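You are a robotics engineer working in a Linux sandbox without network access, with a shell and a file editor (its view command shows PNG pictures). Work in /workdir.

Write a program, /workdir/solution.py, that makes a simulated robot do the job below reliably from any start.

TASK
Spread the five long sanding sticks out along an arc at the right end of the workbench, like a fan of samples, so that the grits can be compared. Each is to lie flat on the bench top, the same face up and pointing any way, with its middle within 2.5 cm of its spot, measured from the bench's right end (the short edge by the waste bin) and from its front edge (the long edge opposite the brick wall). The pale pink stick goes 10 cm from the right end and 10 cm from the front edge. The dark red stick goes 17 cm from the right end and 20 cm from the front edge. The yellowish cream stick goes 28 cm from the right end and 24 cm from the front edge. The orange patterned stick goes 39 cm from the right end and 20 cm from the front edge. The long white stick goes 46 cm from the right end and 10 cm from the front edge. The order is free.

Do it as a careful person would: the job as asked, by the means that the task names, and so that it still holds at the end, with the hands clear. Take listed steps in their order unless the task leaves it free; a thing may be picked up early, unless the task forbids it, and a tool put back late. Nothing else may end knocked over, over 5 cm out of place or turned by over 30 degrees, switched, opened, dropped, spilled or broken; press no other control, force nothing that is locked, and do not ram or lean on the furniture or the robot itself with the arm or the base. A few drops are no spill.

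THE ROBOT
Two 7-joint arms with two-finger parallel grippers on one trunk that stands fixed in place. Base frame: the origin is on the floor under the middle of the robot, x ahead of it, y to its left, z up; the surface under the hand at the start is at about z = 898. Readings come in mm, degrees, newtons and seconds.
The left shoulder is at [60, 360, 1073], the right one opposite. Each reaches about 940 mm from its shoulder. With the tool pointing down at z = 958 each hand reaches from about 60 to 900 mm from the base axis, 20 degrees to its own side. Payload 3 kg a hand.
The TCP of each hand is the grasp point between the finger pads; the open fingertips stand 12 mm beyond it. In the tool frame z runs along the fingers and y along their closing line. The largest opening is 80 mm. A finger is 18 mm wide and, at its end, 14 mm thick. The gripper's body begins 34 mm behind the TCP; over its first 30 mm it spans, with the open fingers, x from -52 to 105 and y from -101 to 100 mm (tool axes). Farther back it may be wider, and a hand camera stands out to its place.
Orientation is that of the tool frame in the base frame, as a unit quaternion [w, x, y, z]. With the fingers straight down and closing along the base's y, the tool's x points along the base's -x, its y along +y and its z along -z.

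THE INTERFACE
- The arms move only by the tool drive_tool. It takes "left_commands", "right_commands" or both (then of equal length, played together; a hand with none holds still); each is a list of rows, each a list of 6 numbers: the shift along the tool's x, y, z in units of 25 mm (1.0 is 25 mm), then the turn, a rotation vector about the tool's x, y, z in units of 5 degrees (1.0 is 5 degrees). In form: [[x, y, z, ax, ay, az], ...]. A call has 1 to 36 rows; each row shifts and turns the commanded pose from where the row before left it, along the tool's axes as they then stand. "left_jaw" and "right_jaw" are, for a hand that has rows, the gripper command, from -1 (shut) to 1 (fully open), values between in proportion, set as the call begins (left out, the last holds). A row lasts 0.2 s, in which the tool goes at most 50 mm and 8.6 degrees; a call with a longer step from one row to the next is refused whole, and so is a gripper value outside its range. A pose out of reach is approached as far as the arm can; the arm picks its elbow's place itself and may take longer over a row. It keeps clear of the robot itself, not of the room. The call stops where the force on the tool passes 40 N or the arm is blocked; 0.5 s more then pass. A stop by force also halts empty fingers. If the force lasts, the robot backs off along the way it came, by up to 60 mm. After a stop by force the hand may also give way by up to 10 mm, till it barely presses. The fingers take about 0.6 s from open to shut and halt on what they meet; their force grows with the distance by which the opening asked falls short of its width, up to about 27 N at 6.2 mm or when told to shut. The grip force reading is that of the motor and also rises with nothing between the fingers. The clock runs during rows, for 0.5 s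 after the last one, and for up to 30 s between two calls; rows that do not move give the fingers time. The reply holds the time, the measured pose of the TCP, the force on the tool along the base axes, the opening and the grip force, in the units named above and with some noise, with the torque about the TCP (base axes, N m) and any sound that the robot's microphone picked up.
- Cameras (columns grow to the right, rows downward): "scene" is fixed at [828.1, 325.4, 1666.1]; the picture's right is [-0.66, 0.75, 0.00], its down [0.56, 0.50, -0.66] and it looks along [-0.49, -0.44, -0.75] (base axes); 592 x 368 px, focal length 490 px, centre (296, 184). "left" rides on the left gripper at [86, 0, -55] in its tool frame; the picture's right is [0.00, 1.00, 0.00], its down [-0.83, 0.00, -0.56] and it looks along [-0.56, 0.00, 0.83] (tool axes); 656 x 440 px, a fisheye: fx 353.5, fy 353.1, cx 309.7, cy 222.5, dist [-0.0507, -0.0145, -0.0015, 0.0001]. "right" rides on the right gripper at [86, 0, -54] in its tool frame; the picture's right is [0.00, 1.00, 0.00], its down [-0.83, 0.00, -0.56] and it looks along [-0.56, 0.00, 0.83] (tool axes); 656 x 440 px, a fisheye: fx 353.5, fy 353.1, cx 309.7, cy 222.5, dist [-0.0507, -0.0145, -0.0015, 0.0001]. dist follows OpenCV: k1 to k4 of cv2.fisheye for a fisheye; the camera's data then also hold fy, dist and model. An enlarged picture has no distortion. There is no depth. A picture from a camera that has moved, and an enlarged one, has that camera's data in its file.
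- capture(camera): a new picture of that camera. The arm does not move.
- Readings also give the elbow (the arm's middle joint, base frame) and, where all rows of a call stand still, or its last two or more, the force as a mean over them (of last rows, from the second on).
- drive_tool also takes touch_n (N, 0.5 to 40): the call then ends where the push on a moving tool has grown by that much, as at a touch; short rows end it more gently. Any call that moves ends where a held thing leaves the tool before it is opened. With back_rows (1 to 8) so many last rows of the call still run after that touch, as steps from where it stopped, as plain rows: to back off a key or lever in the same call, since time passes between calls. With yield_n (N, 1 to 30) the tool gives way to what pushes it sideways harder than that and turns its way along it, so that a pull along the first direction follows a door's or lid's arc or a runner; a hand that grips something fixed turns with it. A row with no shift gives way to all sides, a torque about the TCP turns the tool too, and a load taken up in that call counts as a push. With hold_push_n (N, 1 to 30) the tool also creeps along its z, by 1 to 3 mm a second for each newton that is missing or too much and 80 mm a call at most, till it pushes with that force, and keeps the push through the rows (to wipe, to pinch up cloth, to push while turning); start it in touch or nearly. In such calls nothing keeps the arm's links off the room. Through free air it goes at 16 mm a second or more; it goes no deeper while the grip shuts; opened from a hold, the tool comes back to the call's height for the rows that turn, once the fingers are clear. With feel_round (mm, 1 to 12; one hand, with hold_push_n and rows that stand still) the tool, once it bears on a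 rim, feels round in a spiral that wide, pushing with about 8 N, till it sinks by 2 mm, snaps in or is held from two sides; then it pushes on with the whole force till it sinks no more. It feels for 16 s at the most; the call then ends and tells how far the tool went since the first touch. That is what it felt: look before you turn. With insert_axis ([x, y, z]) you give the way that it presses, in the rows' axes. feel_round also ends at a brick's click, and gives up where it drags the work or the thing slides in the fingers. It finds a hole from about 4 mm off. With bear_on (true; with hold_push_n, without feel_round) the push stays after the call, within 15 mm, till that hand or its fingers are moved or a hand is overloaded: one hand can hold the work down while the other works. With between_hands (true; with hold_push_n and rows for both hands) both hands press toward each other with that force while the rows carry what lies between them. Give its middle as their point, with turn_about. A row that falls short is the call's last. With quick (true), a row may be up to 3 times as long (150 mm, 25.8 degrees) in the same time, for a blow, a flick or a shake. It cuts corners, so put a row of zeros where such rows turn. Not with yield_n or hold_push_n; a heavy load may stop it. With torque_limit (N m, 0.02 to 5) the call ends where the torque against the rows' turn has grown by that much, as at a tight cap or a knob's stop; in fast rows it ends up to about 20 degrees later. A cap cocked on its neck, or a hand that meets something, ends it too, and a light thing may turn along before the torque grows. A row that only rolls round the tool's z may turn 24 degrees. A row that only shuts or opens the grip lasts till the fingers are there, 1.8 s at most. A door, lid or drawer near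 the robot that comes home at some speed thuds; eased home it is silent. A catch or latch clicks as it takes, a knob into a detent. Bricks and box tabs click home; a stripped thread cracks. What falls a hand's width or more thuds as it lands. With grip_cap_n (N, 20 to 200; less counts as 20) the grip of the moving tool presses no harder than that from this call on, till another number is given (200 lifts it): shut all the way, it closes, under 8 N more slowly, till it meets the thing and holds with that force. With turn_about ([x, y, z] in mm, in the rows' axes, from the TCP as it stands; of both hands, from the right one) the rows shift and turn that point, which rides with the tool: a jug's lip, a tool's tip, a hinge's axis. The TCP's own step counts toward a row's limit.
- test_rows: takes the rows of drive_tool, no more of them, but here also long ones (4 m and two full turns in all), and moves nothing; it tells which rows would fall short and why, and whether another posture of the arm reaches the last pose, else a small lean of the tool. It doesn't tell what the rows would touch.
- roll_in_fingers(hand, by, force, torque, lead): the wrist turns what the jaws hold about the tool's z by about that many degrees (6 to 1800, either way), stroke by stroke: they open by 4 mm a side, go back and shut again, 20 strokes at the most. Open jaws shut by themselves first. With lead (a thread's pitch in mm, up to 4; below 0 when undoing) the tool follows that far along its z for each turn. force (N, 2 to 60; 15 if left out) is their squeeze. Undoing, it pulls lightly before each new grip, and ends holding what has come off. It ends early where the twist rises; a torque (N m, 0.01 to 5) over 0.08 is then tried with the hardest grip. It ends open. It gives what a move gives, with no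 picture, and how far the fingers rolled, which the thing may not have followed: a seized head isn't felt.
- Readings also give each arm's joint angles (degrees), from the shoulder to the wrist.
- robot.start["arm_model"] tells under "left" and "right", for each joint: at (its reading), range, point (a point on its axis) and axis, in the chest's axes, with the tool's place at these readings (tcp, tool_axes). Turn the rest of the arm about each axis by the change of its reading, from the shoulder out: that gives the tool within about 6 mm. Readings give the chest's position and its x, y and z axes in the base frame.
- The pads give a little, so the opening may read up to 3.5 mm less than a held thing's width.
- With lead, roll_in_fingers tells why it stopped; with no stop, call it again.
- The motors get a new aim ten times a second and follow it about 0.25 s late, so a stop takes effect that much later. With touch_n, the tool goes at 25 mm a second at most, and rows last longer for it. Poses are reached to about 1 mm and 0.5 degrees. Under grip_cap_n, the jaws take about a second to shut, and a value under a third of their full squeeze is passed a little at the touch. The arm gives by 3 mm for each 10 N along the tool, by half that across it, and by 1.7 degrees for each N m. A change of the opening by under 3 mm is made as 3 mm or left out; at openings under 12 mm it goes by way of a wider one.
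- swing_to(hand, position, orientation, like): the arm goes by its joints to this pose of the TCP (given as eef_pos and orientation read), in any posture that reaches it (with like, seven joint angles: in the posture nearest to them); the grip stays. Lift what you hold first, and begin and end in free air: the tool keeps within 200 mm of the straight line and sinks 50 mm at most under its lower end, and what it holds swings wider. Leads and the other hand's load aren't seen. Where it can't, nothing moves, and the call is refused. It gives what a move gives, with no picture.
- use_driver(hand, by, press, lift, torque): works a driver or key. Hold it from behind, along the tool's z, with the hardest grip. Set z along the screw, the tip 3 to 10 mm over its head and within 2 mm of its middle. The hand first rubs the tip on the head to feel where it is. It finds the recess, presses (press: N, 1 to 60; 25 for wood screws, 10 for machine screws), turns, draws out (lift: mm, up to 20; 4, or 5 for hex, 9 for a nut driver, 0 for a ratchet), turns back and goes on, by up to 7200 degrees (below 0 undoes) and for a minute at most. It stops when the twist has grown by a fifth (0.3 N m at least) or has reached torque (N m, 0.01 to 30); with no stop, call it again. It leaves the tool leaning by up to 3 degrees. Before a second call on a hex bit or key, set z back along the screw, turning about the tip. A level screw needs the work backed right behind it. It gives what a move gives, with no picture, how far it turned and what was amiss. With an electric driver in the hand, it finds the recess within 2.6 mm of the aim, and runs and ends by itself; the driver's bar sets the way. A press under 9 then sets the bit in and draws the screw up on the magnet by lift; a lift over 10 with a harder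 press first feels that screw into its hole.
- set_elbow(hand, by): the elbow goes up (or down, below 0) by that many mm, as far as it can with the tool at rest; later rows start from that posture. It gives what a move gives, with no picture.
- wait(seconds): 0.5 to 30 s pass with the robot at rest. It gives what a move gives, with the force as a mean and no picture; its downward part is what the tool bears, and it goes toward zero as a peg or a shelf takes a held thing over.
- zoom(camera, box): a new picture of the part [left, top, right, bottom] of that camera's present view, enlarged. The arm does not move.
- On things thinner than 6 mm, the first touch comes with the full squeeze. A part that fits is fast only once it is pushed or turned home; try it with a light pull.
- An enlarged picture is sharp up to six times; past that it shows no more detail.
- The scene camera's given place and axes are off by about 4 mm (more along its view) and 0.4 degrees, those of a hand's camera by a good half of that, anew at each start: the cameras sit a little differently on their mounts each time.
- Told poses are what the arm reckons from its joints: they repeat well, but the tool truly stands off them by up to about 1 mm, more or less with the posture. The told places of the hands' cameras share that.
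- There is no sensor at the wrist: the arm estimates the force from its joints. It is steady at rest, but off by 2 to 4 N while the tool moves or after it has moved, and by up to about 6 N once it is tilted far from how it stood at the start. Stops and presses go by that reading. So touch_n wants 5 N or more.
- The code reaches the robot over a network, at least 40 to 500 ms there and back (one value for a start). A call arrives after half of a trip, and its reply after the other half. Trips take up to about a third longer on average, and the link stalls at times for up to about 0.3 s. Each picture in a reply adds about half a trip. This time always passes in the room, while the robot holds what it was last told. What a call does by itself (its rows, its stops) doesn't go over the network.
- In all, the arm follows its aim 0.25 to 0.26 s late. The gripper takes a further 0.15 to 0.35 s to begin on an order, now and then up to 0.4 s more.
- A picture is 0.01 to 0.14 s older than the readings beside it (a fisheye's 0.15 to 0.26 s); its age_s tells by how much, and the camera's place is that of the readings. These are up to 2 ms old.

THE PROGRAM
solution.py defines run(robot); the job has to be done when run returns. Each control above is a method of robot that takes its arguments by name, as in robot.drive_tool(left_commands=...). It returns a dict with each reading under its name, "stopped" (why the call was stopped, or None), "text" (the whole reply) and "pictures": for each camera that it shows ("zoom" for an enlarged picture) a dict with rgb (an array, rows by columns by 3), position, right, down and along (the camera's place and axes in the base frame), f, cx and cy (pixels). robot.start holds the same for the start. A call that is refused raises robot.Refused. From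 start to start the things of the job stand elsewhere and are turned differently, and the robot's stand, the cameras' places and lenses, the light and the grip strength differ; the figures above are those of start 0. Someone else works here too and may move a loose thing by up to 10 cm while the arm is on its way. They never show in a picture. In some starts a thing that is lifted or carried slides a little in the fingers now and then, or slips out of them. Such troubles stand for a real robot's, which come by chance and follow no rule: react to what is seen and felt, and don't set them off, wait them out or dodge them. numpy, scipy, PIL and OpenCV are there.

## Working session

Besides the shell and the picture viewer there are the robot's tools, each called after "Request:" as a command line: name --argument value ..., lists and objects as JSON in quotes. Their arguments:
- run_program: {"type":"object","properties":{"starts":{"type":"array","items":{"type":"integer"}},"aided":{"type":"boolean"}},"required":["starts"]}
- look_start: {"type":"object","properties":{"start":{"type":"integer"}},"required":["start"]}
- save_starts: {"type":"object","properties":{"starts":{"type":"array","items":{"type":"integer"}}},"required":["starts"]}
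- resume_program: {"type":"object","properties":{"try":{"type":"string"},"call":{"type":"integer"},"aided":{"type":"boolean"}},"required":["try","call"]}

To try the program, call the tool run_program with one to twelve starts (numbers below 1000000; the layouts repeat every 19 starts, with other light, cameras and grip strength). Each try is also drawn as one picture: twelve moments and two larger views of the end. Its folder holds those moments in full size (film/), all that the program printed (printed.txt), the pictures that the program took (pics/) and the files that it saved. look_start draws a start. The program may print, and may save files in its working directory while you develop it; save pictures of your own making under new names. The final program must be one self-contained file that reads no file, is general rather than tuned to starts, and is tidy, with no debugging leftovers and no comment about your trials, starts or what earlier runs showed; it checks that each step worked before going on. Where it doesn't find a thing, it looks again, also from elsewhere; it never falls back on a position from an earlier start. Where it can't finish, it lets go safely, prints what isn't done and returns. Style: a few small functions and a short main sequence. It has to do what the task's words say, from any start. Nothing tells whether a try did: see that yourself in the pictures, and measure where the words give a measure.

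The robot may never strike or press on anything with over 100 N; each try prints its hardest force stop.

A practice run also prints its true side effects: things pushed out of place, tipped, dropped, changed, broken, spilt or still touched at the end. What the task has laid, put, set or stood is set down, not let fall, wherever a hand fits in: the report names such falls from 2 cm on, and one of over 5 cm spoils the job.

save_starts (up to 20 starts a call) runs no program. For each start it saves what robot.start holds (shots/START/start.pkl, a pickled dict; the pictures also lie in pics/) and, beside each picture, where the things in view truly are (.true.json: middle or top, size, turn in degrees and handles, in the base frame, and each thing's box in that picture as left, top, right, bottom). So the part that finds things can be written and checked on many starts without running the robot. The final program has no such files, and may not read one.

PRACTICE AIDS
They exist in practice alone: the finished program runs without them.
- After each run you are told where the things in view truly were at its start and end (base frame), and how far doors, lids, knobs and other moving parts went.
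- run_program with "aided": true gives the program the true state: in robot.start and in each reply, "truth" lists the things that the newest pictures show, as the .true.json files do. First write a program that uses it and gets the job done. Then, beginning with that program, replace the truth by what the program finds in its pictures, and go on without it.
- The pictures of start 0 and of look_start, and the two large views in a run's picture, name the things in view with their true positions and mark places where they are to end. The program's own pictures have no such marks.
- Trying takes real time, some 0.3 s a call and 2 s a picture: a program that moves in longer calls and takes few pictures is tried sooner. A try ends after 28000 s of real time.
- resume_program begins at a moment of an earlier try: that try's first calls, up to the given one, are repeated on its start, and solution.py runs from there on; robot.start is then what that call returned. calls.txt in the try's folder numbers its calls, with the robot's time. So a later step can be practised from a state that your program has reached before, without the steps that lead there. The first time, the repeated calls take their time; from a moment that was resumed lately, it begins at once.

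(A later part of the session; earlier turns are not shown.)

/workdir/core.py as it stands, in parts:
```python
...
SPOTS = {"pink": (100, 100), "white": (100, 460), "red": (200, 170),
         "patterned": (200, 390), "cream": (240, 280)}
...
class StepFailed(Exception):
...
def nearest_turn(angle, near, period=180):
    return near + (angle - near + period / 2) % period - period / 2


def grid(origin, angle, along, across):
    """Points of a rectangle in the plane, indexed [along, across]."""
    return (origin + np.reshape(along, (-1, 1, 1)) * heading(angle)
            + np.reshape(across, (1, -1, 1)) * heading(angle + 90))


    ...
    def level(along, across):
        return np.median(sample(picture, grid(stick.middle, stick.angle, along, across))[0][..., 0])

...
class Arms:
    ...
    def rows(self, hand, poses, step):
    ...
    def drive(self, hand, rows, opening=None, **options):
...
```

```bash
cd /workdir && cat core.py
```

```text
"""Fan five sanding sticks out along an arc at the right end of a workbench.

Lengths are in mm and angles in degrees, in the robot's base frame.
"""
from collections import namedtuple

import cv2
import numpy as np
from scipy.ndimage import gaussian_filter, gaussian_filter1d
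from scipy.optimize import linear_sum_assignment
from scipy.spatial.transform import Rotation

# Spots and the hub of the fan, as (from the front edge, from the right end).
SPOTS = {"pink": (100, 100), "white": (100, 460), "red": (200, 170),
         "patterned": (200, 390), "cream": (240, 280)}
HUB = (50, 280)
# How each stick looks: length, width, log(red / green), log(green / blue).
LOOKS = {"pink": (164, 20, 0.35, 0.11), "white": (180, 20, 0.06, 0.10), "red": (178, 19, 0.49, 0.20),
         "patterned": (177, 22.5, 0.23, 0.30), "cream": (164, 19, 0.10, 0.22)}
LOOK_SPREAD = (4.5, 1.5, 0.07, 0.07)
THICKNESS = 3
TOLERANCE = 12
# Where along a stick to pinch it, attempt by attempt.
GRIP_PLACES = (0, 0, 20, -20, 0, 35, -35, 0, 0)

BENCH_Z = 898
TOUCH_Z = BENCH_Z + 12      # TCP height with the fingertips on the bench
CARRY_LIFT = 12
EASY_REACH = 755            # from the shoulder, at any working height
FINGER_ROOM = 2.5           # least clearance between a finger and a stick beside it
STAGGER = 50                # by this much a stick has to stand out past its neighbour
LOOK_Z = BENCH_Z + 150
FINGER_ROW = 298            # the fingers hide a hand camera's picture below this row
SHOULDER = {"left": (60, 360), "right": (60, -360)}
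WRIST_MIDDLE = {"left": -45, "right": 45}
PARKED = {"left": (400, 450, 1180), "right": (400, -480, 1180)}

Frame = namedtuple("Frame", "origin angle")
Stick = namedtuple("Stick", "middle angle length width colour")
Grip = namedtuple("Grip", "offset opening margin")


class StepFailed(Exception):
    pass


# ---------------------------------------------------------------- geometry

def heading(angle):
    return np.array([np.cos(np.radians(angle)), np.sin(np.radians(angle))])


def bearing(vector):
    return np.degrees(np.arctan2(vector[1], vector[0]))


def at_most(vector, length):
    return vector * length / max(np.linalg.norm(vector), length)


def nearest_turn(angle, near, period=180):
    return near + (angle - near + period / 2) % period - period / 2


def grid(origin, angle, along, across):
    """Points of a rectangle in the plane, indexed [along, across]."""
    return (origin + np.reshape(along, (-1, 1, 1)) * heading(angle)
            + np.reshape(across, (1, -1, 1)) * heading(angle + 90))


def local(points, origin, angle):
    return (points - origin) @ heading(angle), (points - origin) @ heading(angle + 90)


def gap(points, sticks):
    """Least distance from the points to any of the sticks."""
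    least = np.inf
    for stick in sticks:
        along, across = np.abs(local(points, stick.middle, stick.angle))
        least = min(least, np.hypot(np.maximum(along - stick.length / 2, 0),
                                    np.maximum(across - stick.width / 2, 0)).min())
    return least


def from_edge(points, bench):
    """How far inside the bench's front edge and right end the outermost point lies."""
    return np.min(local(points, *bench))


def outline(stick):
    return grid(stick.middle, stick.angle, np.linspace(-0.5, 0.5, 31) * stick.length,
                np.linspace(-0.5, 0.5, 3) * stick.width)


# ------------------------------------------------------------------ vision

def sample(picture, points, z=BENCH_Z + THICKNESS):
    """A fisheye picture's colours at points of a level plane, and which are in clear view."""
    ray = np.dstack([points, np.full(points.shape[:2], z)]) - picture["position"]
    x, y, depth = (ray @ picture[axis] for axis in ("right", "down", "along"))
    radius = np.hypot(x, y) + 1e-9
    off_axis = np.arctan2(radius, depth)
    scale = off_axis * np.polyval([*picture["dist"][::-1], 1], off_axis ** 2) / radius
    u = np.float32(picture["cx"] + picture["f"] * x * scale)
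    v = np.float32(picture["cy"] + picture["fy"] * y * scale)
    rgb = np.float32(picture["rgb"]) + 8
    seen = (u > 1) & (u < rgb.shape[1] - 2) & (v > 1) & (v < FINGER_ROW) & (off_axis < 0.98)
    return cv2.remap(rgb, u, v, cv2.INTER_LINEAR, borderMode=cv2.BORDER_REPLICATE), seen


def corner_scores(pictures, points):
    """How well each point does as the bench's front right corner.

    Only edges at the height of the bench top stay in place from view to view.
    """
    views = [sample(picture, points, BENCH_Z) for picture in pictures]
    score = 1
    for order, run in (((1, 0), (401, 1)), ((0, 1), (1, 251))):
        steps = [np.where(seen, np.abs(gaussian_filter(np.log(rgb.mean(2)), 2, order)), np.nan)
                 for rgb, seen in views]
        shared = np.where(np.isfinite(steps).sum(0) > 1, np.fmin.reduce(steps), 0)
        score = score * cv2.blur(np.tanh(shared / 0.025), run, anchor=(0, 0),
                                 borderType=cv2.BORDER_CONSTANT)
    return score


def bench_in(pictures):
    best, bench = 0.3, None
    for angle in range(-10, 11):
        points = grid(0, angle, np.arange(150, 740), np.arange(-520, 360))
        score = corner_scores(pictures, points)[:330]
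        if score.max() > best:
            best = score.max()
            bench = Frame(points[np.unravel_index(score.argmax(), score.shape)], angle)
    return bench


def bright_band(profile, positions, narrowest, widest):
    """Middle and width of the band that a profile rises into and falls out of."""
    rise = gaussian_filter1d(profile, 1.5, order=1)
    span = positions[None, :] - positions[:, None]
    score = np.minimum(rise[:, None], -rise) + 0.3 * (rise[:, None] - rise)
    score[(span < narrowest) | (span > widest)] = -np.inf
    first, last = np.unravel_index(score.argmax(), score.shape)
    return (positions[first] + positions[last]) / 2, span[first, last]


def fit_stick(picture, middle, angle):
    """Settle a rough guess on the sides and the ends of a stick."""
    across, along = np.arange(-18, 18.1, 0.5), np.arange(-108, 108.1, 0.5)
    for _ in range(2):
        red = sample(picture, grid(middle, angle, np.arange(-69.5, 70), across))[0][..., 0]
        (rear, width), (front, _) = (bright_band(half.mean(0), across, 15, 24)
                                     for half in np.split(red, 2))
        middle = middle + (rear + front) / 2 * heading(angle + 90)
        angle = angle + np.degrees((front - rear) / 70)
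        red = sample(picture, grid(middle, angle, along, np.arange(-3, 4)))[0][..., 0]
        shift, length = bright_band(red.mean(1), along, 155, 185)
        middle = middle + shift * heading(angle)
    face = np.log(sample(picture, grid(middle, angle, np.arange(-70, 71), np.arange(-5, 6)))[0])
    return Stick(middle, angle, length, width, np.median(-np.diff(face), axis=(0, 1)))


def stands_out(picture, stick):
    """Whether darker bench borders a stick at one side and one end at least."""
    def level(along, across):
        return np.median(sample(picture, grid(stick.middle, stick.angle, along, across))[0][..., 0])

    along, across = np.arange(-70, 71, 2), np.arange(-5, 6)
    end, side = stick.length / 2, stick.width / 2
    return (any(level(along, way * (side - 4)) > 1.4 * level(along, way * (side + 4)) for way in (-1, 1))
            and any(level(way * (end - 6), across) > 1.4 * level(way * (end + 5), across) for way in (-1, 1)))


def stick_template(angle):
    along, across = np.abs(local(grid(0, 0, *[np.arange(-100, 101, 2)] * 2), 0, angle))
    face = (along < 78) & (across < 7)
    sides = (along < 78) & (across > 12) & (across < 19)
    ends = (along > 91) & (along < 99) & (across < 7)
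    return np.float32(face / face.sum() - 0.6 * sides / sides.sum() - 0.15 * ends / ends.sum())


def sticks_in(picture, bench):
    """The stick-shaped things that a picture shows whole on the bench."""
    points = grid(*bench, np.arange(-80, 740, 2), np.arange(-80, 680, 2))
    rgb, seen = sample(picture, points)
    level = gaussian_filter(np.log(rgb[..., 0]), 0.6)
    ground = cv2.morphologyEx(level, cv2.MORPH_OPEN, np.ones((35, 35)))
    bright = np.clip((level - ground - 0.3) / 0.2, 0, 1) * seen
    angles = np.arange(0, 180, 3)
    fit = np.array([cv2.filter2D(bright, -1, stick_template(angle)) for angle in angles])
    front, end = local(points, *bench)
    fit *= (front > 0) & (end > 0) & (end < 570)
    sticks, unclaimed = [], bright.copy()
    while fit.max() > 0.45:
        k, i, j = np.unravel_index(fit.argmax(), fit.shape)
        fit[np.abs(nearest_turn(angles - angles[k], 0)) < 10,
            max(i - 4, 0):i + 5, max(j - 4, 0):j + 5] = 0
        along, across = np.abs(local(points, points[i, j], bench.angle + angles[k]))
        face = (along < 74) & (across < 5)
        if bright[face].mean() < 0.85 or unclaimed[face].mean() < 0.55:
            continue
        stick = fit_stick(picture, points[i, j], bench.angle + angles[k])
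        if from_edge(stick.middle, bench) < 4 or not stands_out(picture, stick):
            continue
        along, across = np.abs(local(points, stick.middle, stick.angle))
        unclaimed[(along < stick.length / 2) & (across < stick.width / 2 + 1)] = 0
        if seen[(along < stick.length / 2 + 8) & (across < 18)].all():
            sticks.append(stick)
    return sticks


def same_place(one, other):
    return (np.linalg.norm(one.middle - other.middle) < 14
            and abs(nearest_turn(one.angle - other.angle, 0)) < 8)


def name_sticks(sticks):
    """Tell the sticks apart by size and colour.

    A colour cast shifts them all alike; a hidden end spoils the size, so its weight is capped.
    """
    looks = np.reshape([(stick.length, stick.width, *stick.colour) for stick in sticks], (1, -1, 4))
    misfit = ((looks - np.array(list(LOOKS.values()))[:, None]) / LOOK_SPREAD) ** 2
    cost = np.minimum(misfit, (8, 8, np.inf, np.inf)).sum(2)
    return {list(LOOKS)[row]: sticks[column]
            for row, column in zip(*linear_sum_assignment(cost)) if cost[row, column] < 25}


# ------------------------------------------------------------------ motion

def attitude(yaw, tilt):
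    """Fingers down; the camera looks toward yaw, and more steeply down with tilt."""
    return Rotation.from_euler("ZY", [yaw, 180 + tilt], degrees=True)


def easy_yaw(hand, point):
    """The yaw that leaves the wrist in the middle of its range."""
    return bearing(np.subtract(point[:2], SHOULDER[hand])) + WRIST_MIDDLE[hand]


class Arms:
    """Moves the hands through poses (x, y, z, yaw, tilt) and keeps the latest readings."""

    def __init__(self, robot):
        self.robot, self.readings = robot, robot.start

    def rotation(self, hand):
        return Rotation.from_quat(np.roll(self.readings[f"{hand}_orientation"], -1))

    def pose(self, hand):
        place = self.readings[f"{hand}_eef_pos"]
        x_axis, y_axis, _ = self.rotation(hand).as_matrix().T
        yaw = nearest_turn(bearing(y_axis) - 90, easy_yaw(hand, place), 360)
        return np.array([*place, yaw, np.degrees(np.arcsin(x_axis[2]))])

    def opening(self, hand):
        return self.readings[f"{hand}_opening"]

    def holds(self, hand):
        return self.opening(hand) > 1 and self.readings[f"{hand}_gripper_force"] > 10

    def rows(self, hand, poses, step):
        here, turned, rows = self.pose(hand), self.rotation(hand), []
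        for pose in np.array(poses, float):
            way = pose - here
            count = int(max(np.linalg.norm(way[:3]) / step, np.linalg.norm(way[3:]) / 7)) + 1
            for between in np.linspace(here, pose, count + 1)[1:]:
                aim = attitude(*between[3:])
                rows.append([*turned.inv().apply(way[:3] / count) / 25,
                             *(turned.inv() * aim).as_rotvec(degrees=True) / 5])
                turned = aim
            here = pose
        return np.array(rows).tolist()

    def reaches(self, hand, poses):
        reply = self.robot.test_rows(**{f"{hand}_commands": self.rows(hand, poses, 150)})
        return reply["text"].startswith("every row is in reach")

    def drive(self, hand, rows, opening=None, **options):
        if opening is not None:
            options[f"{hand}_jaw"] = float(np.clip(opening / 40 - 1, -1, 1))
        for first in range(0, len(rows), 36):
            try:
                self.readings = self.robot.drive_tool(
                    **{f"{hand}_commands": rows[first:first + 36]}, **options)
            except self.robot.Refused as reason:
                raise StepFailed(reason) from reason
            if self.readings["stopped"]:
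                return False
        return True

    def move(self, hand, *poses, step=35, opening=None):
        rows = self.rows(hand, poses, step) + [[0] * 6]
        if not self.drive(hand, rows, opening):
            raise StepFailed(self.readings["stopped"])
        if np.abs(self.pose(hand) - poses[-1]).max() > 6:
            raise StepFailed(f"the {hand} hand fell short of its pose")

    def travel(self, hand, pose):
        """Go to a pose with open fingers, first rising, and drawing in a stretched arm."""
        x, y, z, yaw, tilt = self.pose(hand)
        inside = SHOULDER[hand] + at_most(np.subtract((x, y), SHOULDER[hand]), EASY_REACH)
        self.move(hand, (*inside, max(z, LOOK_Z), yaw, tilt), pose, opening=80)

    def take_turn(self, hand):
        """Put the other hand out of the way of this one."""
        other = "left" if hand == "right" else "right"
        if np.linalg.norm(self.pose(other)[:3] - PARKED[other]) > 20:
            self.travel(other, (*PARKED[other], 0, 0))

    def set_fingers(self, hand, opening):
        self.drive(hand, [[0] * 6] * 4, opening)

    def touch_down(self, hand):
        """Lower the hand gently until it meets something; tell whether that is the bench."""
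        pose = self.pose(hand)
        pose[2] = TOUCH_Z - 10
        met = not self.drive(hand, self.rows(hand, [pose], 0.8), touch_n=7)
        return met and self.pose(hand)[2] < TOUCH_Z + 2

    def picture(self, hand):
        return self.robot.capture(camera=hand)["pictures"][hand]

    def view_from(self, pose):
        """A picture from this pose of the right hand, or from as near to it as the hand gets."""
        try:
            self.take_turn("right")
            self.travel("right", pose)
        except StepFailed as reason:
            print(f"On the way to a view: {reason}")
        return self.picture("right")


# ----------------------------------------------------------------- looking

def find_bench(arms):
    for x, y in ((0, 0), (40, -50), (-30, 50)):
        poses = ((450 + x, y - 30, 1160, 0, 32), (380 + x, y - 190, 1200, 0, 32),
                 (520 + x, y - 150, 1180, 0, 32))
        bench = bench_in([arms.view_from(pose) for pose in poses])
        if bench:
            return bench
    return None


def survey(arms, bench):
    """Look the bench over, from more and more places until all five sticks are seen."""
    seen, named = [], {}
    for front, end, z, tilt in ((200, 220, 1190, 22), (380, 170, 1160, 2), (300, 60, 1170, 5),
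                                (300, 330, 1150, 5), (130, 250, 1150, 25), (420, 200, 1100, 0)):
        picture = arms.view_from((*grid(*bench, front, end)[0, 0], z, bench.angle, tilt))
        fresh = sticks_in(picture, bench)
        seen = [old for old in seen if not any(same_place(old, new) for new in fresh)] + fresh
        named = name_sticks(seen)
        if len(named) == len(SPOTS):
            break
    return named


# ---------------------------------------------------------------- planning

def best_grip(stick, others, bench, place=0):
    """Where along a stick, and how far open, the fingers best fit down beside it."""
    grips = []
    for offset in range(-65, 66, 5):
        if from_edge(stick.middle + offset * heading(stick.angle), bench) < 0:
            continue
        for slack in (8, 6, 4, 3):
            inner = stick.width / 2 + slack
            across = np.outer([-1, 1], inner + np.array([0, 7, 14])).ravel()
            fingers = grid(stick.middle, stick.angle, offset + np.array([-11, 0, 11]), across)
            grips.append(Grip(offset, 2 * inner, min(slack, gap(fingers, others))))
    return max(grips, key=lambda g: min(g.margin, 6) + g.opening / 100 - abs(g.offset - place) / 50)


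def is_hemmed_in(stick, others, bench):
    return best_grip(stick, others, bench).margin < FINGER_ROOM


def plan_shove(stick, others, bench):
    """From where to where, if at all, fingertips can push a stick lengthwise and touch no other."""
    neighbour = min(others, key=lambda other: gap(stick.middle, [other]))
    inward = nearest_turn(stick.angle, bearing(grid(*bench, *HUB)[0, 0] - stick.middle))
    for angle in (inward, inward + 180):
        along, across = local(neighbour.middle, stick.middle, angle)
        distance = max(STAGGER + along, 20)
        ahead = grid(stick.middle, angle, stick.length / 2 + np.arange(0, distance + 10, 5), 0)
        path = grid(stick.middle, angle, np.linspace(-17, distance - 9, 8) - stick.length / 2,
                    -7 * np.sign(across))[:, 0]
        if (gap(ahead, others) > 6 and gap(path, others) > 14 and from_edge(path, bench) > 0
                and from_edge(stick.middle + distance * heading(angle), bench) > 20):
            return path[0], path[-1]
    return None


def fanned(name, stick, bench):
    """The stick as it is to lie: on its spot, pointing away from the hub."""
    angle = bench.angle + bearing(np.subtract(SPOTS[name], HUB))
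    return stick._replace(middle=grid(*bench, *SPOTS[name])[0, 0], angle=nearest_turn(angle, stick.angle))


def others_than(name, sticks):
    return [stick for other, stick in sticks.items() if other != name]


def lies_free(name, sticks):
    return gap(outline(sticks[name]), others_than(name, sticks)) > 0


def is_done(name, sticks, bench):
    return (name in sticks and lies_free(name, sticks)
            and np.linalg.norm(local(sticks[name].middle, *bench) - np.array(SPOTS[name])) < TOLERANCE)


def difficulty(name, attempts, sticks, bench):
    """Best moved next is a stick with a free spot, a clear way and room for the fingers.

    One that has just come down across another lies on top, and goes before it.
    """
    stick, others = sticks[name], others_than(name, sticks)
    goal = fanned(name, stick, bench)
    way = [stick._replace(middle=stick.middle + t * (goal.middle - stick.middle),
                          angle=stick.angle + t * (goal.angle - stick.angle))
           for t in np.linspace(0.05, 1, 20)]
    on_top = attempts[-1:] == [name] and not lies_free(name, sticks)
    spot_taken = gap(outline(goal), others) < 8
    hemmed_in = is_hemmed_in(stick, others, bench)
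    stuck = hemmed_in and not plan_shove(stick, others, bench)
    crossings = sum(gap(outline(between), others) == 0 for between in way)
    return (spot_taken, attempts.count(name) // 3, not on_top, stuck, hemmed_in, crossings,
            -min(best_grip(stick, others, bench).margin, 6))


def look_pose(stick, yaw):
    return (*stick.middle - 20 * heading(yaw), LOOK_Z, yaw, 0)


def choose_hand(arms, stick, goal):
    """The hand and its yaw for which both the stick and its spot are in easy reach."""
    turn, ways = goal.angle - stick.angle, []
    for hand in SHOULDER:
        stretch = max(abs(np.linalg.norm(s.middle - SHOULDER[hand]) - 520) for s in (stick, goal))
        easy = easy_yaw(hand, stick.middle)
        for yaw in nearest_turn(stick.angle, easy) + np.array([-180, 0, 180]):
            twist = max(abs(yaw - easy), abs(yaw + turn - easy_yaw(hand, goal.middle)))
            if twist < 155:
                ways.append((max(stretch, 200) + 0.1 * twist + 20 * (hand == "left"), hand, yaw))
    for _, hand, yaw in sorted(ways):
        arms.take_turn(hand)
        if arms.reaches(hand, [look_pose(stick, yaw), (*stick.middle, TOUCH_Z, yaw, 0),
                               (*goal.middle, TOUCH_Z, yaw + turn, 0)]):
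            return hand, yaw
    raise StepFailed("neither hand reaches it")


# ---------------------------------------------------------------- handling

def look_closely(arms, hand, yaw, stick, others, bench):
    """The stick and its neighbours as they lie now, seen from just above it."""
    arms.travel(hand, look_pose(stick, yaw))
    near = sticks_in(arms.picture(hand), bench)
    match = next((s for s in near if same_place(s, stick)), None)
    if match is None:
        raise StepFailed("it is no longer where it was seen")
    farther = [other for other in others if not any(same_place(other, s) for s in near)]
    return (match._replace(angle=nearest_turn(match.angle, yaw)),
            farther + [s for s in near if s is not match])


def come_down(arms, hand, point, yaw, opening):
    """Bring the fingertips down on the bench at this point."""
    arms.move(hand, (*point, TOUCH_Z + 30, yaw, 0), opening=opening)
    arms.move(hand, (*point, TOUCH_Z + 6, yaw, 0), step=10)
    if not arms.touch_down(hand):
        raise StepFailed("the fingers did not come down on the bench")


def pick_up(arms, hand, stick, grip):
    """Pinch the stick by its long edges and lift it."""
    come_down(arms, hand, stick.middle + grip.offset * heading(stick.angle), stick.angle, grip.opening)
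    arms.set_fingers(hand, 0)
    arms.move(hand, arms.pose(hand) + (0, 0, CARRY_LIFT, 0, 0), step=5)
    if abs(arms.opening(hand) - stick.width) > 6:
        raise StepFailed("it is not in the fingers")


def carry(arms, hand, grip, goal):
    """Take the stick to its spot just above the bench, where a slip does no harm."""
    point = goal.middle + grip.offset * heading(goal.angle)
    arms.move(hand, (*point, TOUCH_Z + CARRY_LIFT, goal.angle, 0), step=20)
    arms.move(hand, (*point, TOUCH_Z + 6, goal.angle, 0), step=5)


def let_go(arms, hand):
    """Set down what the fingers hold, open them a little and draw them up."""
    if arms.holds(hand):
        arms.touch_down(hand)
        arms.set_fingers(hand, arms.opening(hand) + 12)
    arms.move(hand, arms.pose(hand) + (0, 0, 30, 0, 0), step=10)


def make_room(arms, stick, start, end):
    """Push a stick lightly past its neighbour, with the fingertips a hair above the bench."""
    hand, yaw = choose_hand(arms, stick._replace(middle=start), stick._replace(middle=end))
    arms.travel(hand, look_pose(stick._replace(middle=start), yaw))
    try:
        come_down(arms, hand, start, yaw, 0)
        z = arms.pose(hand)[2] + 1
        if not arms.drive(hand, arms.rows(hand, [(*start, z, yaw, 0), (*end, z, yaw, 0)], 4), touch_n=12):
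            raise StepFailed("it does not slide freely")
    finally:
        let_go(arms, hand)


def move_stick(arms, stick, goal, others, bench, place):
    hand, yaw = choose_hand(arms, stick, goal)
    goal = goal._replace(angle=yaw + goal.angle - stick.angle)
    stick, others = look_closely(arms, hand, yaw, stick, others, bench)
    grip = best_grip(stick, others, bench, place)
    try:
        pick_up(arms, hand, stick, grip)
        carry(arms, hand, grip, goal)
    finally:
        let_go(arms, hand)


def lay_out(arms, bench):
    """Move one stick at a time and look again after each; return those not in place."""
    attempts = []
    while True:
        sticks = survey(arms, bench)
        undone = [name for name in SPOTS if not is_done(name, sticks, bench)]
        todo = [name for name in undone if name in sticks and attempts.count(name) < len(GRIP_PLACES)]
        if not todo:
            return undone
        name = min(todo, key=lambda name: difficulty(name, attempts, sticks, bench))
        stick, others = sticks[name], others_than(name, sticks)
        shove = is_hemmed_in(stick, others, bench) and plan_shove(stick, others, bench)
        try:
            if shove:
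                make_room(arms, stick, *shove)
            else:
                move_stick(arms, stick, fanned(name, stick, bench), others, bench,
                           GRIP_PLACES[attempts.count(name)])
        except StepFailed as reason:
            print(f"The {name} stick: {reason}")
        attempts.append(name)


def run(robot):
    arms = Arms(robot)
    bench = find_bench(arms)
    if bench is None:
        print("Not done: the bench's corner was not found, so no stick was moved.")
        return
    undone = lay_out(arms, bench)
    print(f"Not done: {', '.join(undone)} not seen in place." if undone
          else "All five sticks lie on their spots.")
```

```bash
cd /workdir && python3 - <<'EOF'
s = open('core.py').read()
s = s.replace('''"""Fan five sanding sticks out along an arc at the right end of a workbench.

Lengths are in mm and angles in degrees, in the robot's base frame.
"""''', '''"""Fan five sanding sticks out along an arc at the right end of a workbench.

The hand cameras find the bench's corner and the sticks. One stick at a time is pinched by its
long edges, carried just above the bench and set down; then all of them are looked at again.
Lengths are in mm and angles in degrees, in the robot's base frame.
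"""''')
s = s.replace('''    return (any(level(along, way * (side - 4)) > 1.4 * level(along, way * (side + 4)) for way in (-1, 1))
            and any(level(way * (end - 6), across) > 1.4 * level(way * (end + 5), across) for way in (-1, 1)))
''', '''    sides = [level(along, way * (side - 4)) / level(along, way * (side + 4)) for way in (-1, 1)]
    ends = [level(way * (end - 6), across) / level(way * (end + 5), across) for way in (-1, 1)]
    return max(sides) > 1.4 and max(ends) > 1.4
''')
s = s.replace('''    return stick._replace(middle=grid(*bench, *SPOTS[name])[0, 0], angle=nearest_turn(angle, stick.angle))
''', '''    return stick._replace(middle=grid(*bench, *SPOTS[name])[0, 0],
                          angle=nearest_turn(angle, stick.angle))
''')
s = s.replace('''        if not arms.drive(hand, arms.rows(hand, [(*start, z, yaw, 0), (*end, z, yaw, 0)], 4), touch_n=12):
''', '''        rows = arms.rows(hand, [(*start, z, yaw, 0), (*end, z, yaw, 0)], 4)
        if not arms.drive(hand, rows, touch_n=12):
''')
open('core.py','w').write(s)
EOF
awk '{ if (length($0) > 100) print FILENAME": "FNR": "length($0) }' core.py; cp core.py solution.py; python3 -c "import solution; print('ok')"; python3 -m pyflakes solution.py 2>/dev/null; wc -l solution.py; grep -n "open(\|import \|truth" solution.py
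```

```text
core.py: 20: 101
core.py: 417: 103
core.py: 485: 103
core.py: 539: 102
ok
564 solution.py
7:from collections import namedtuple
9:import cv2
10:import numpy as np
11:from scipy.ndimage import gaussian_filter, gaussian_filter1d
12:from scipy.optimize import linear_sum_assignment
13:from scipy.spatial.transform import Rotation
```

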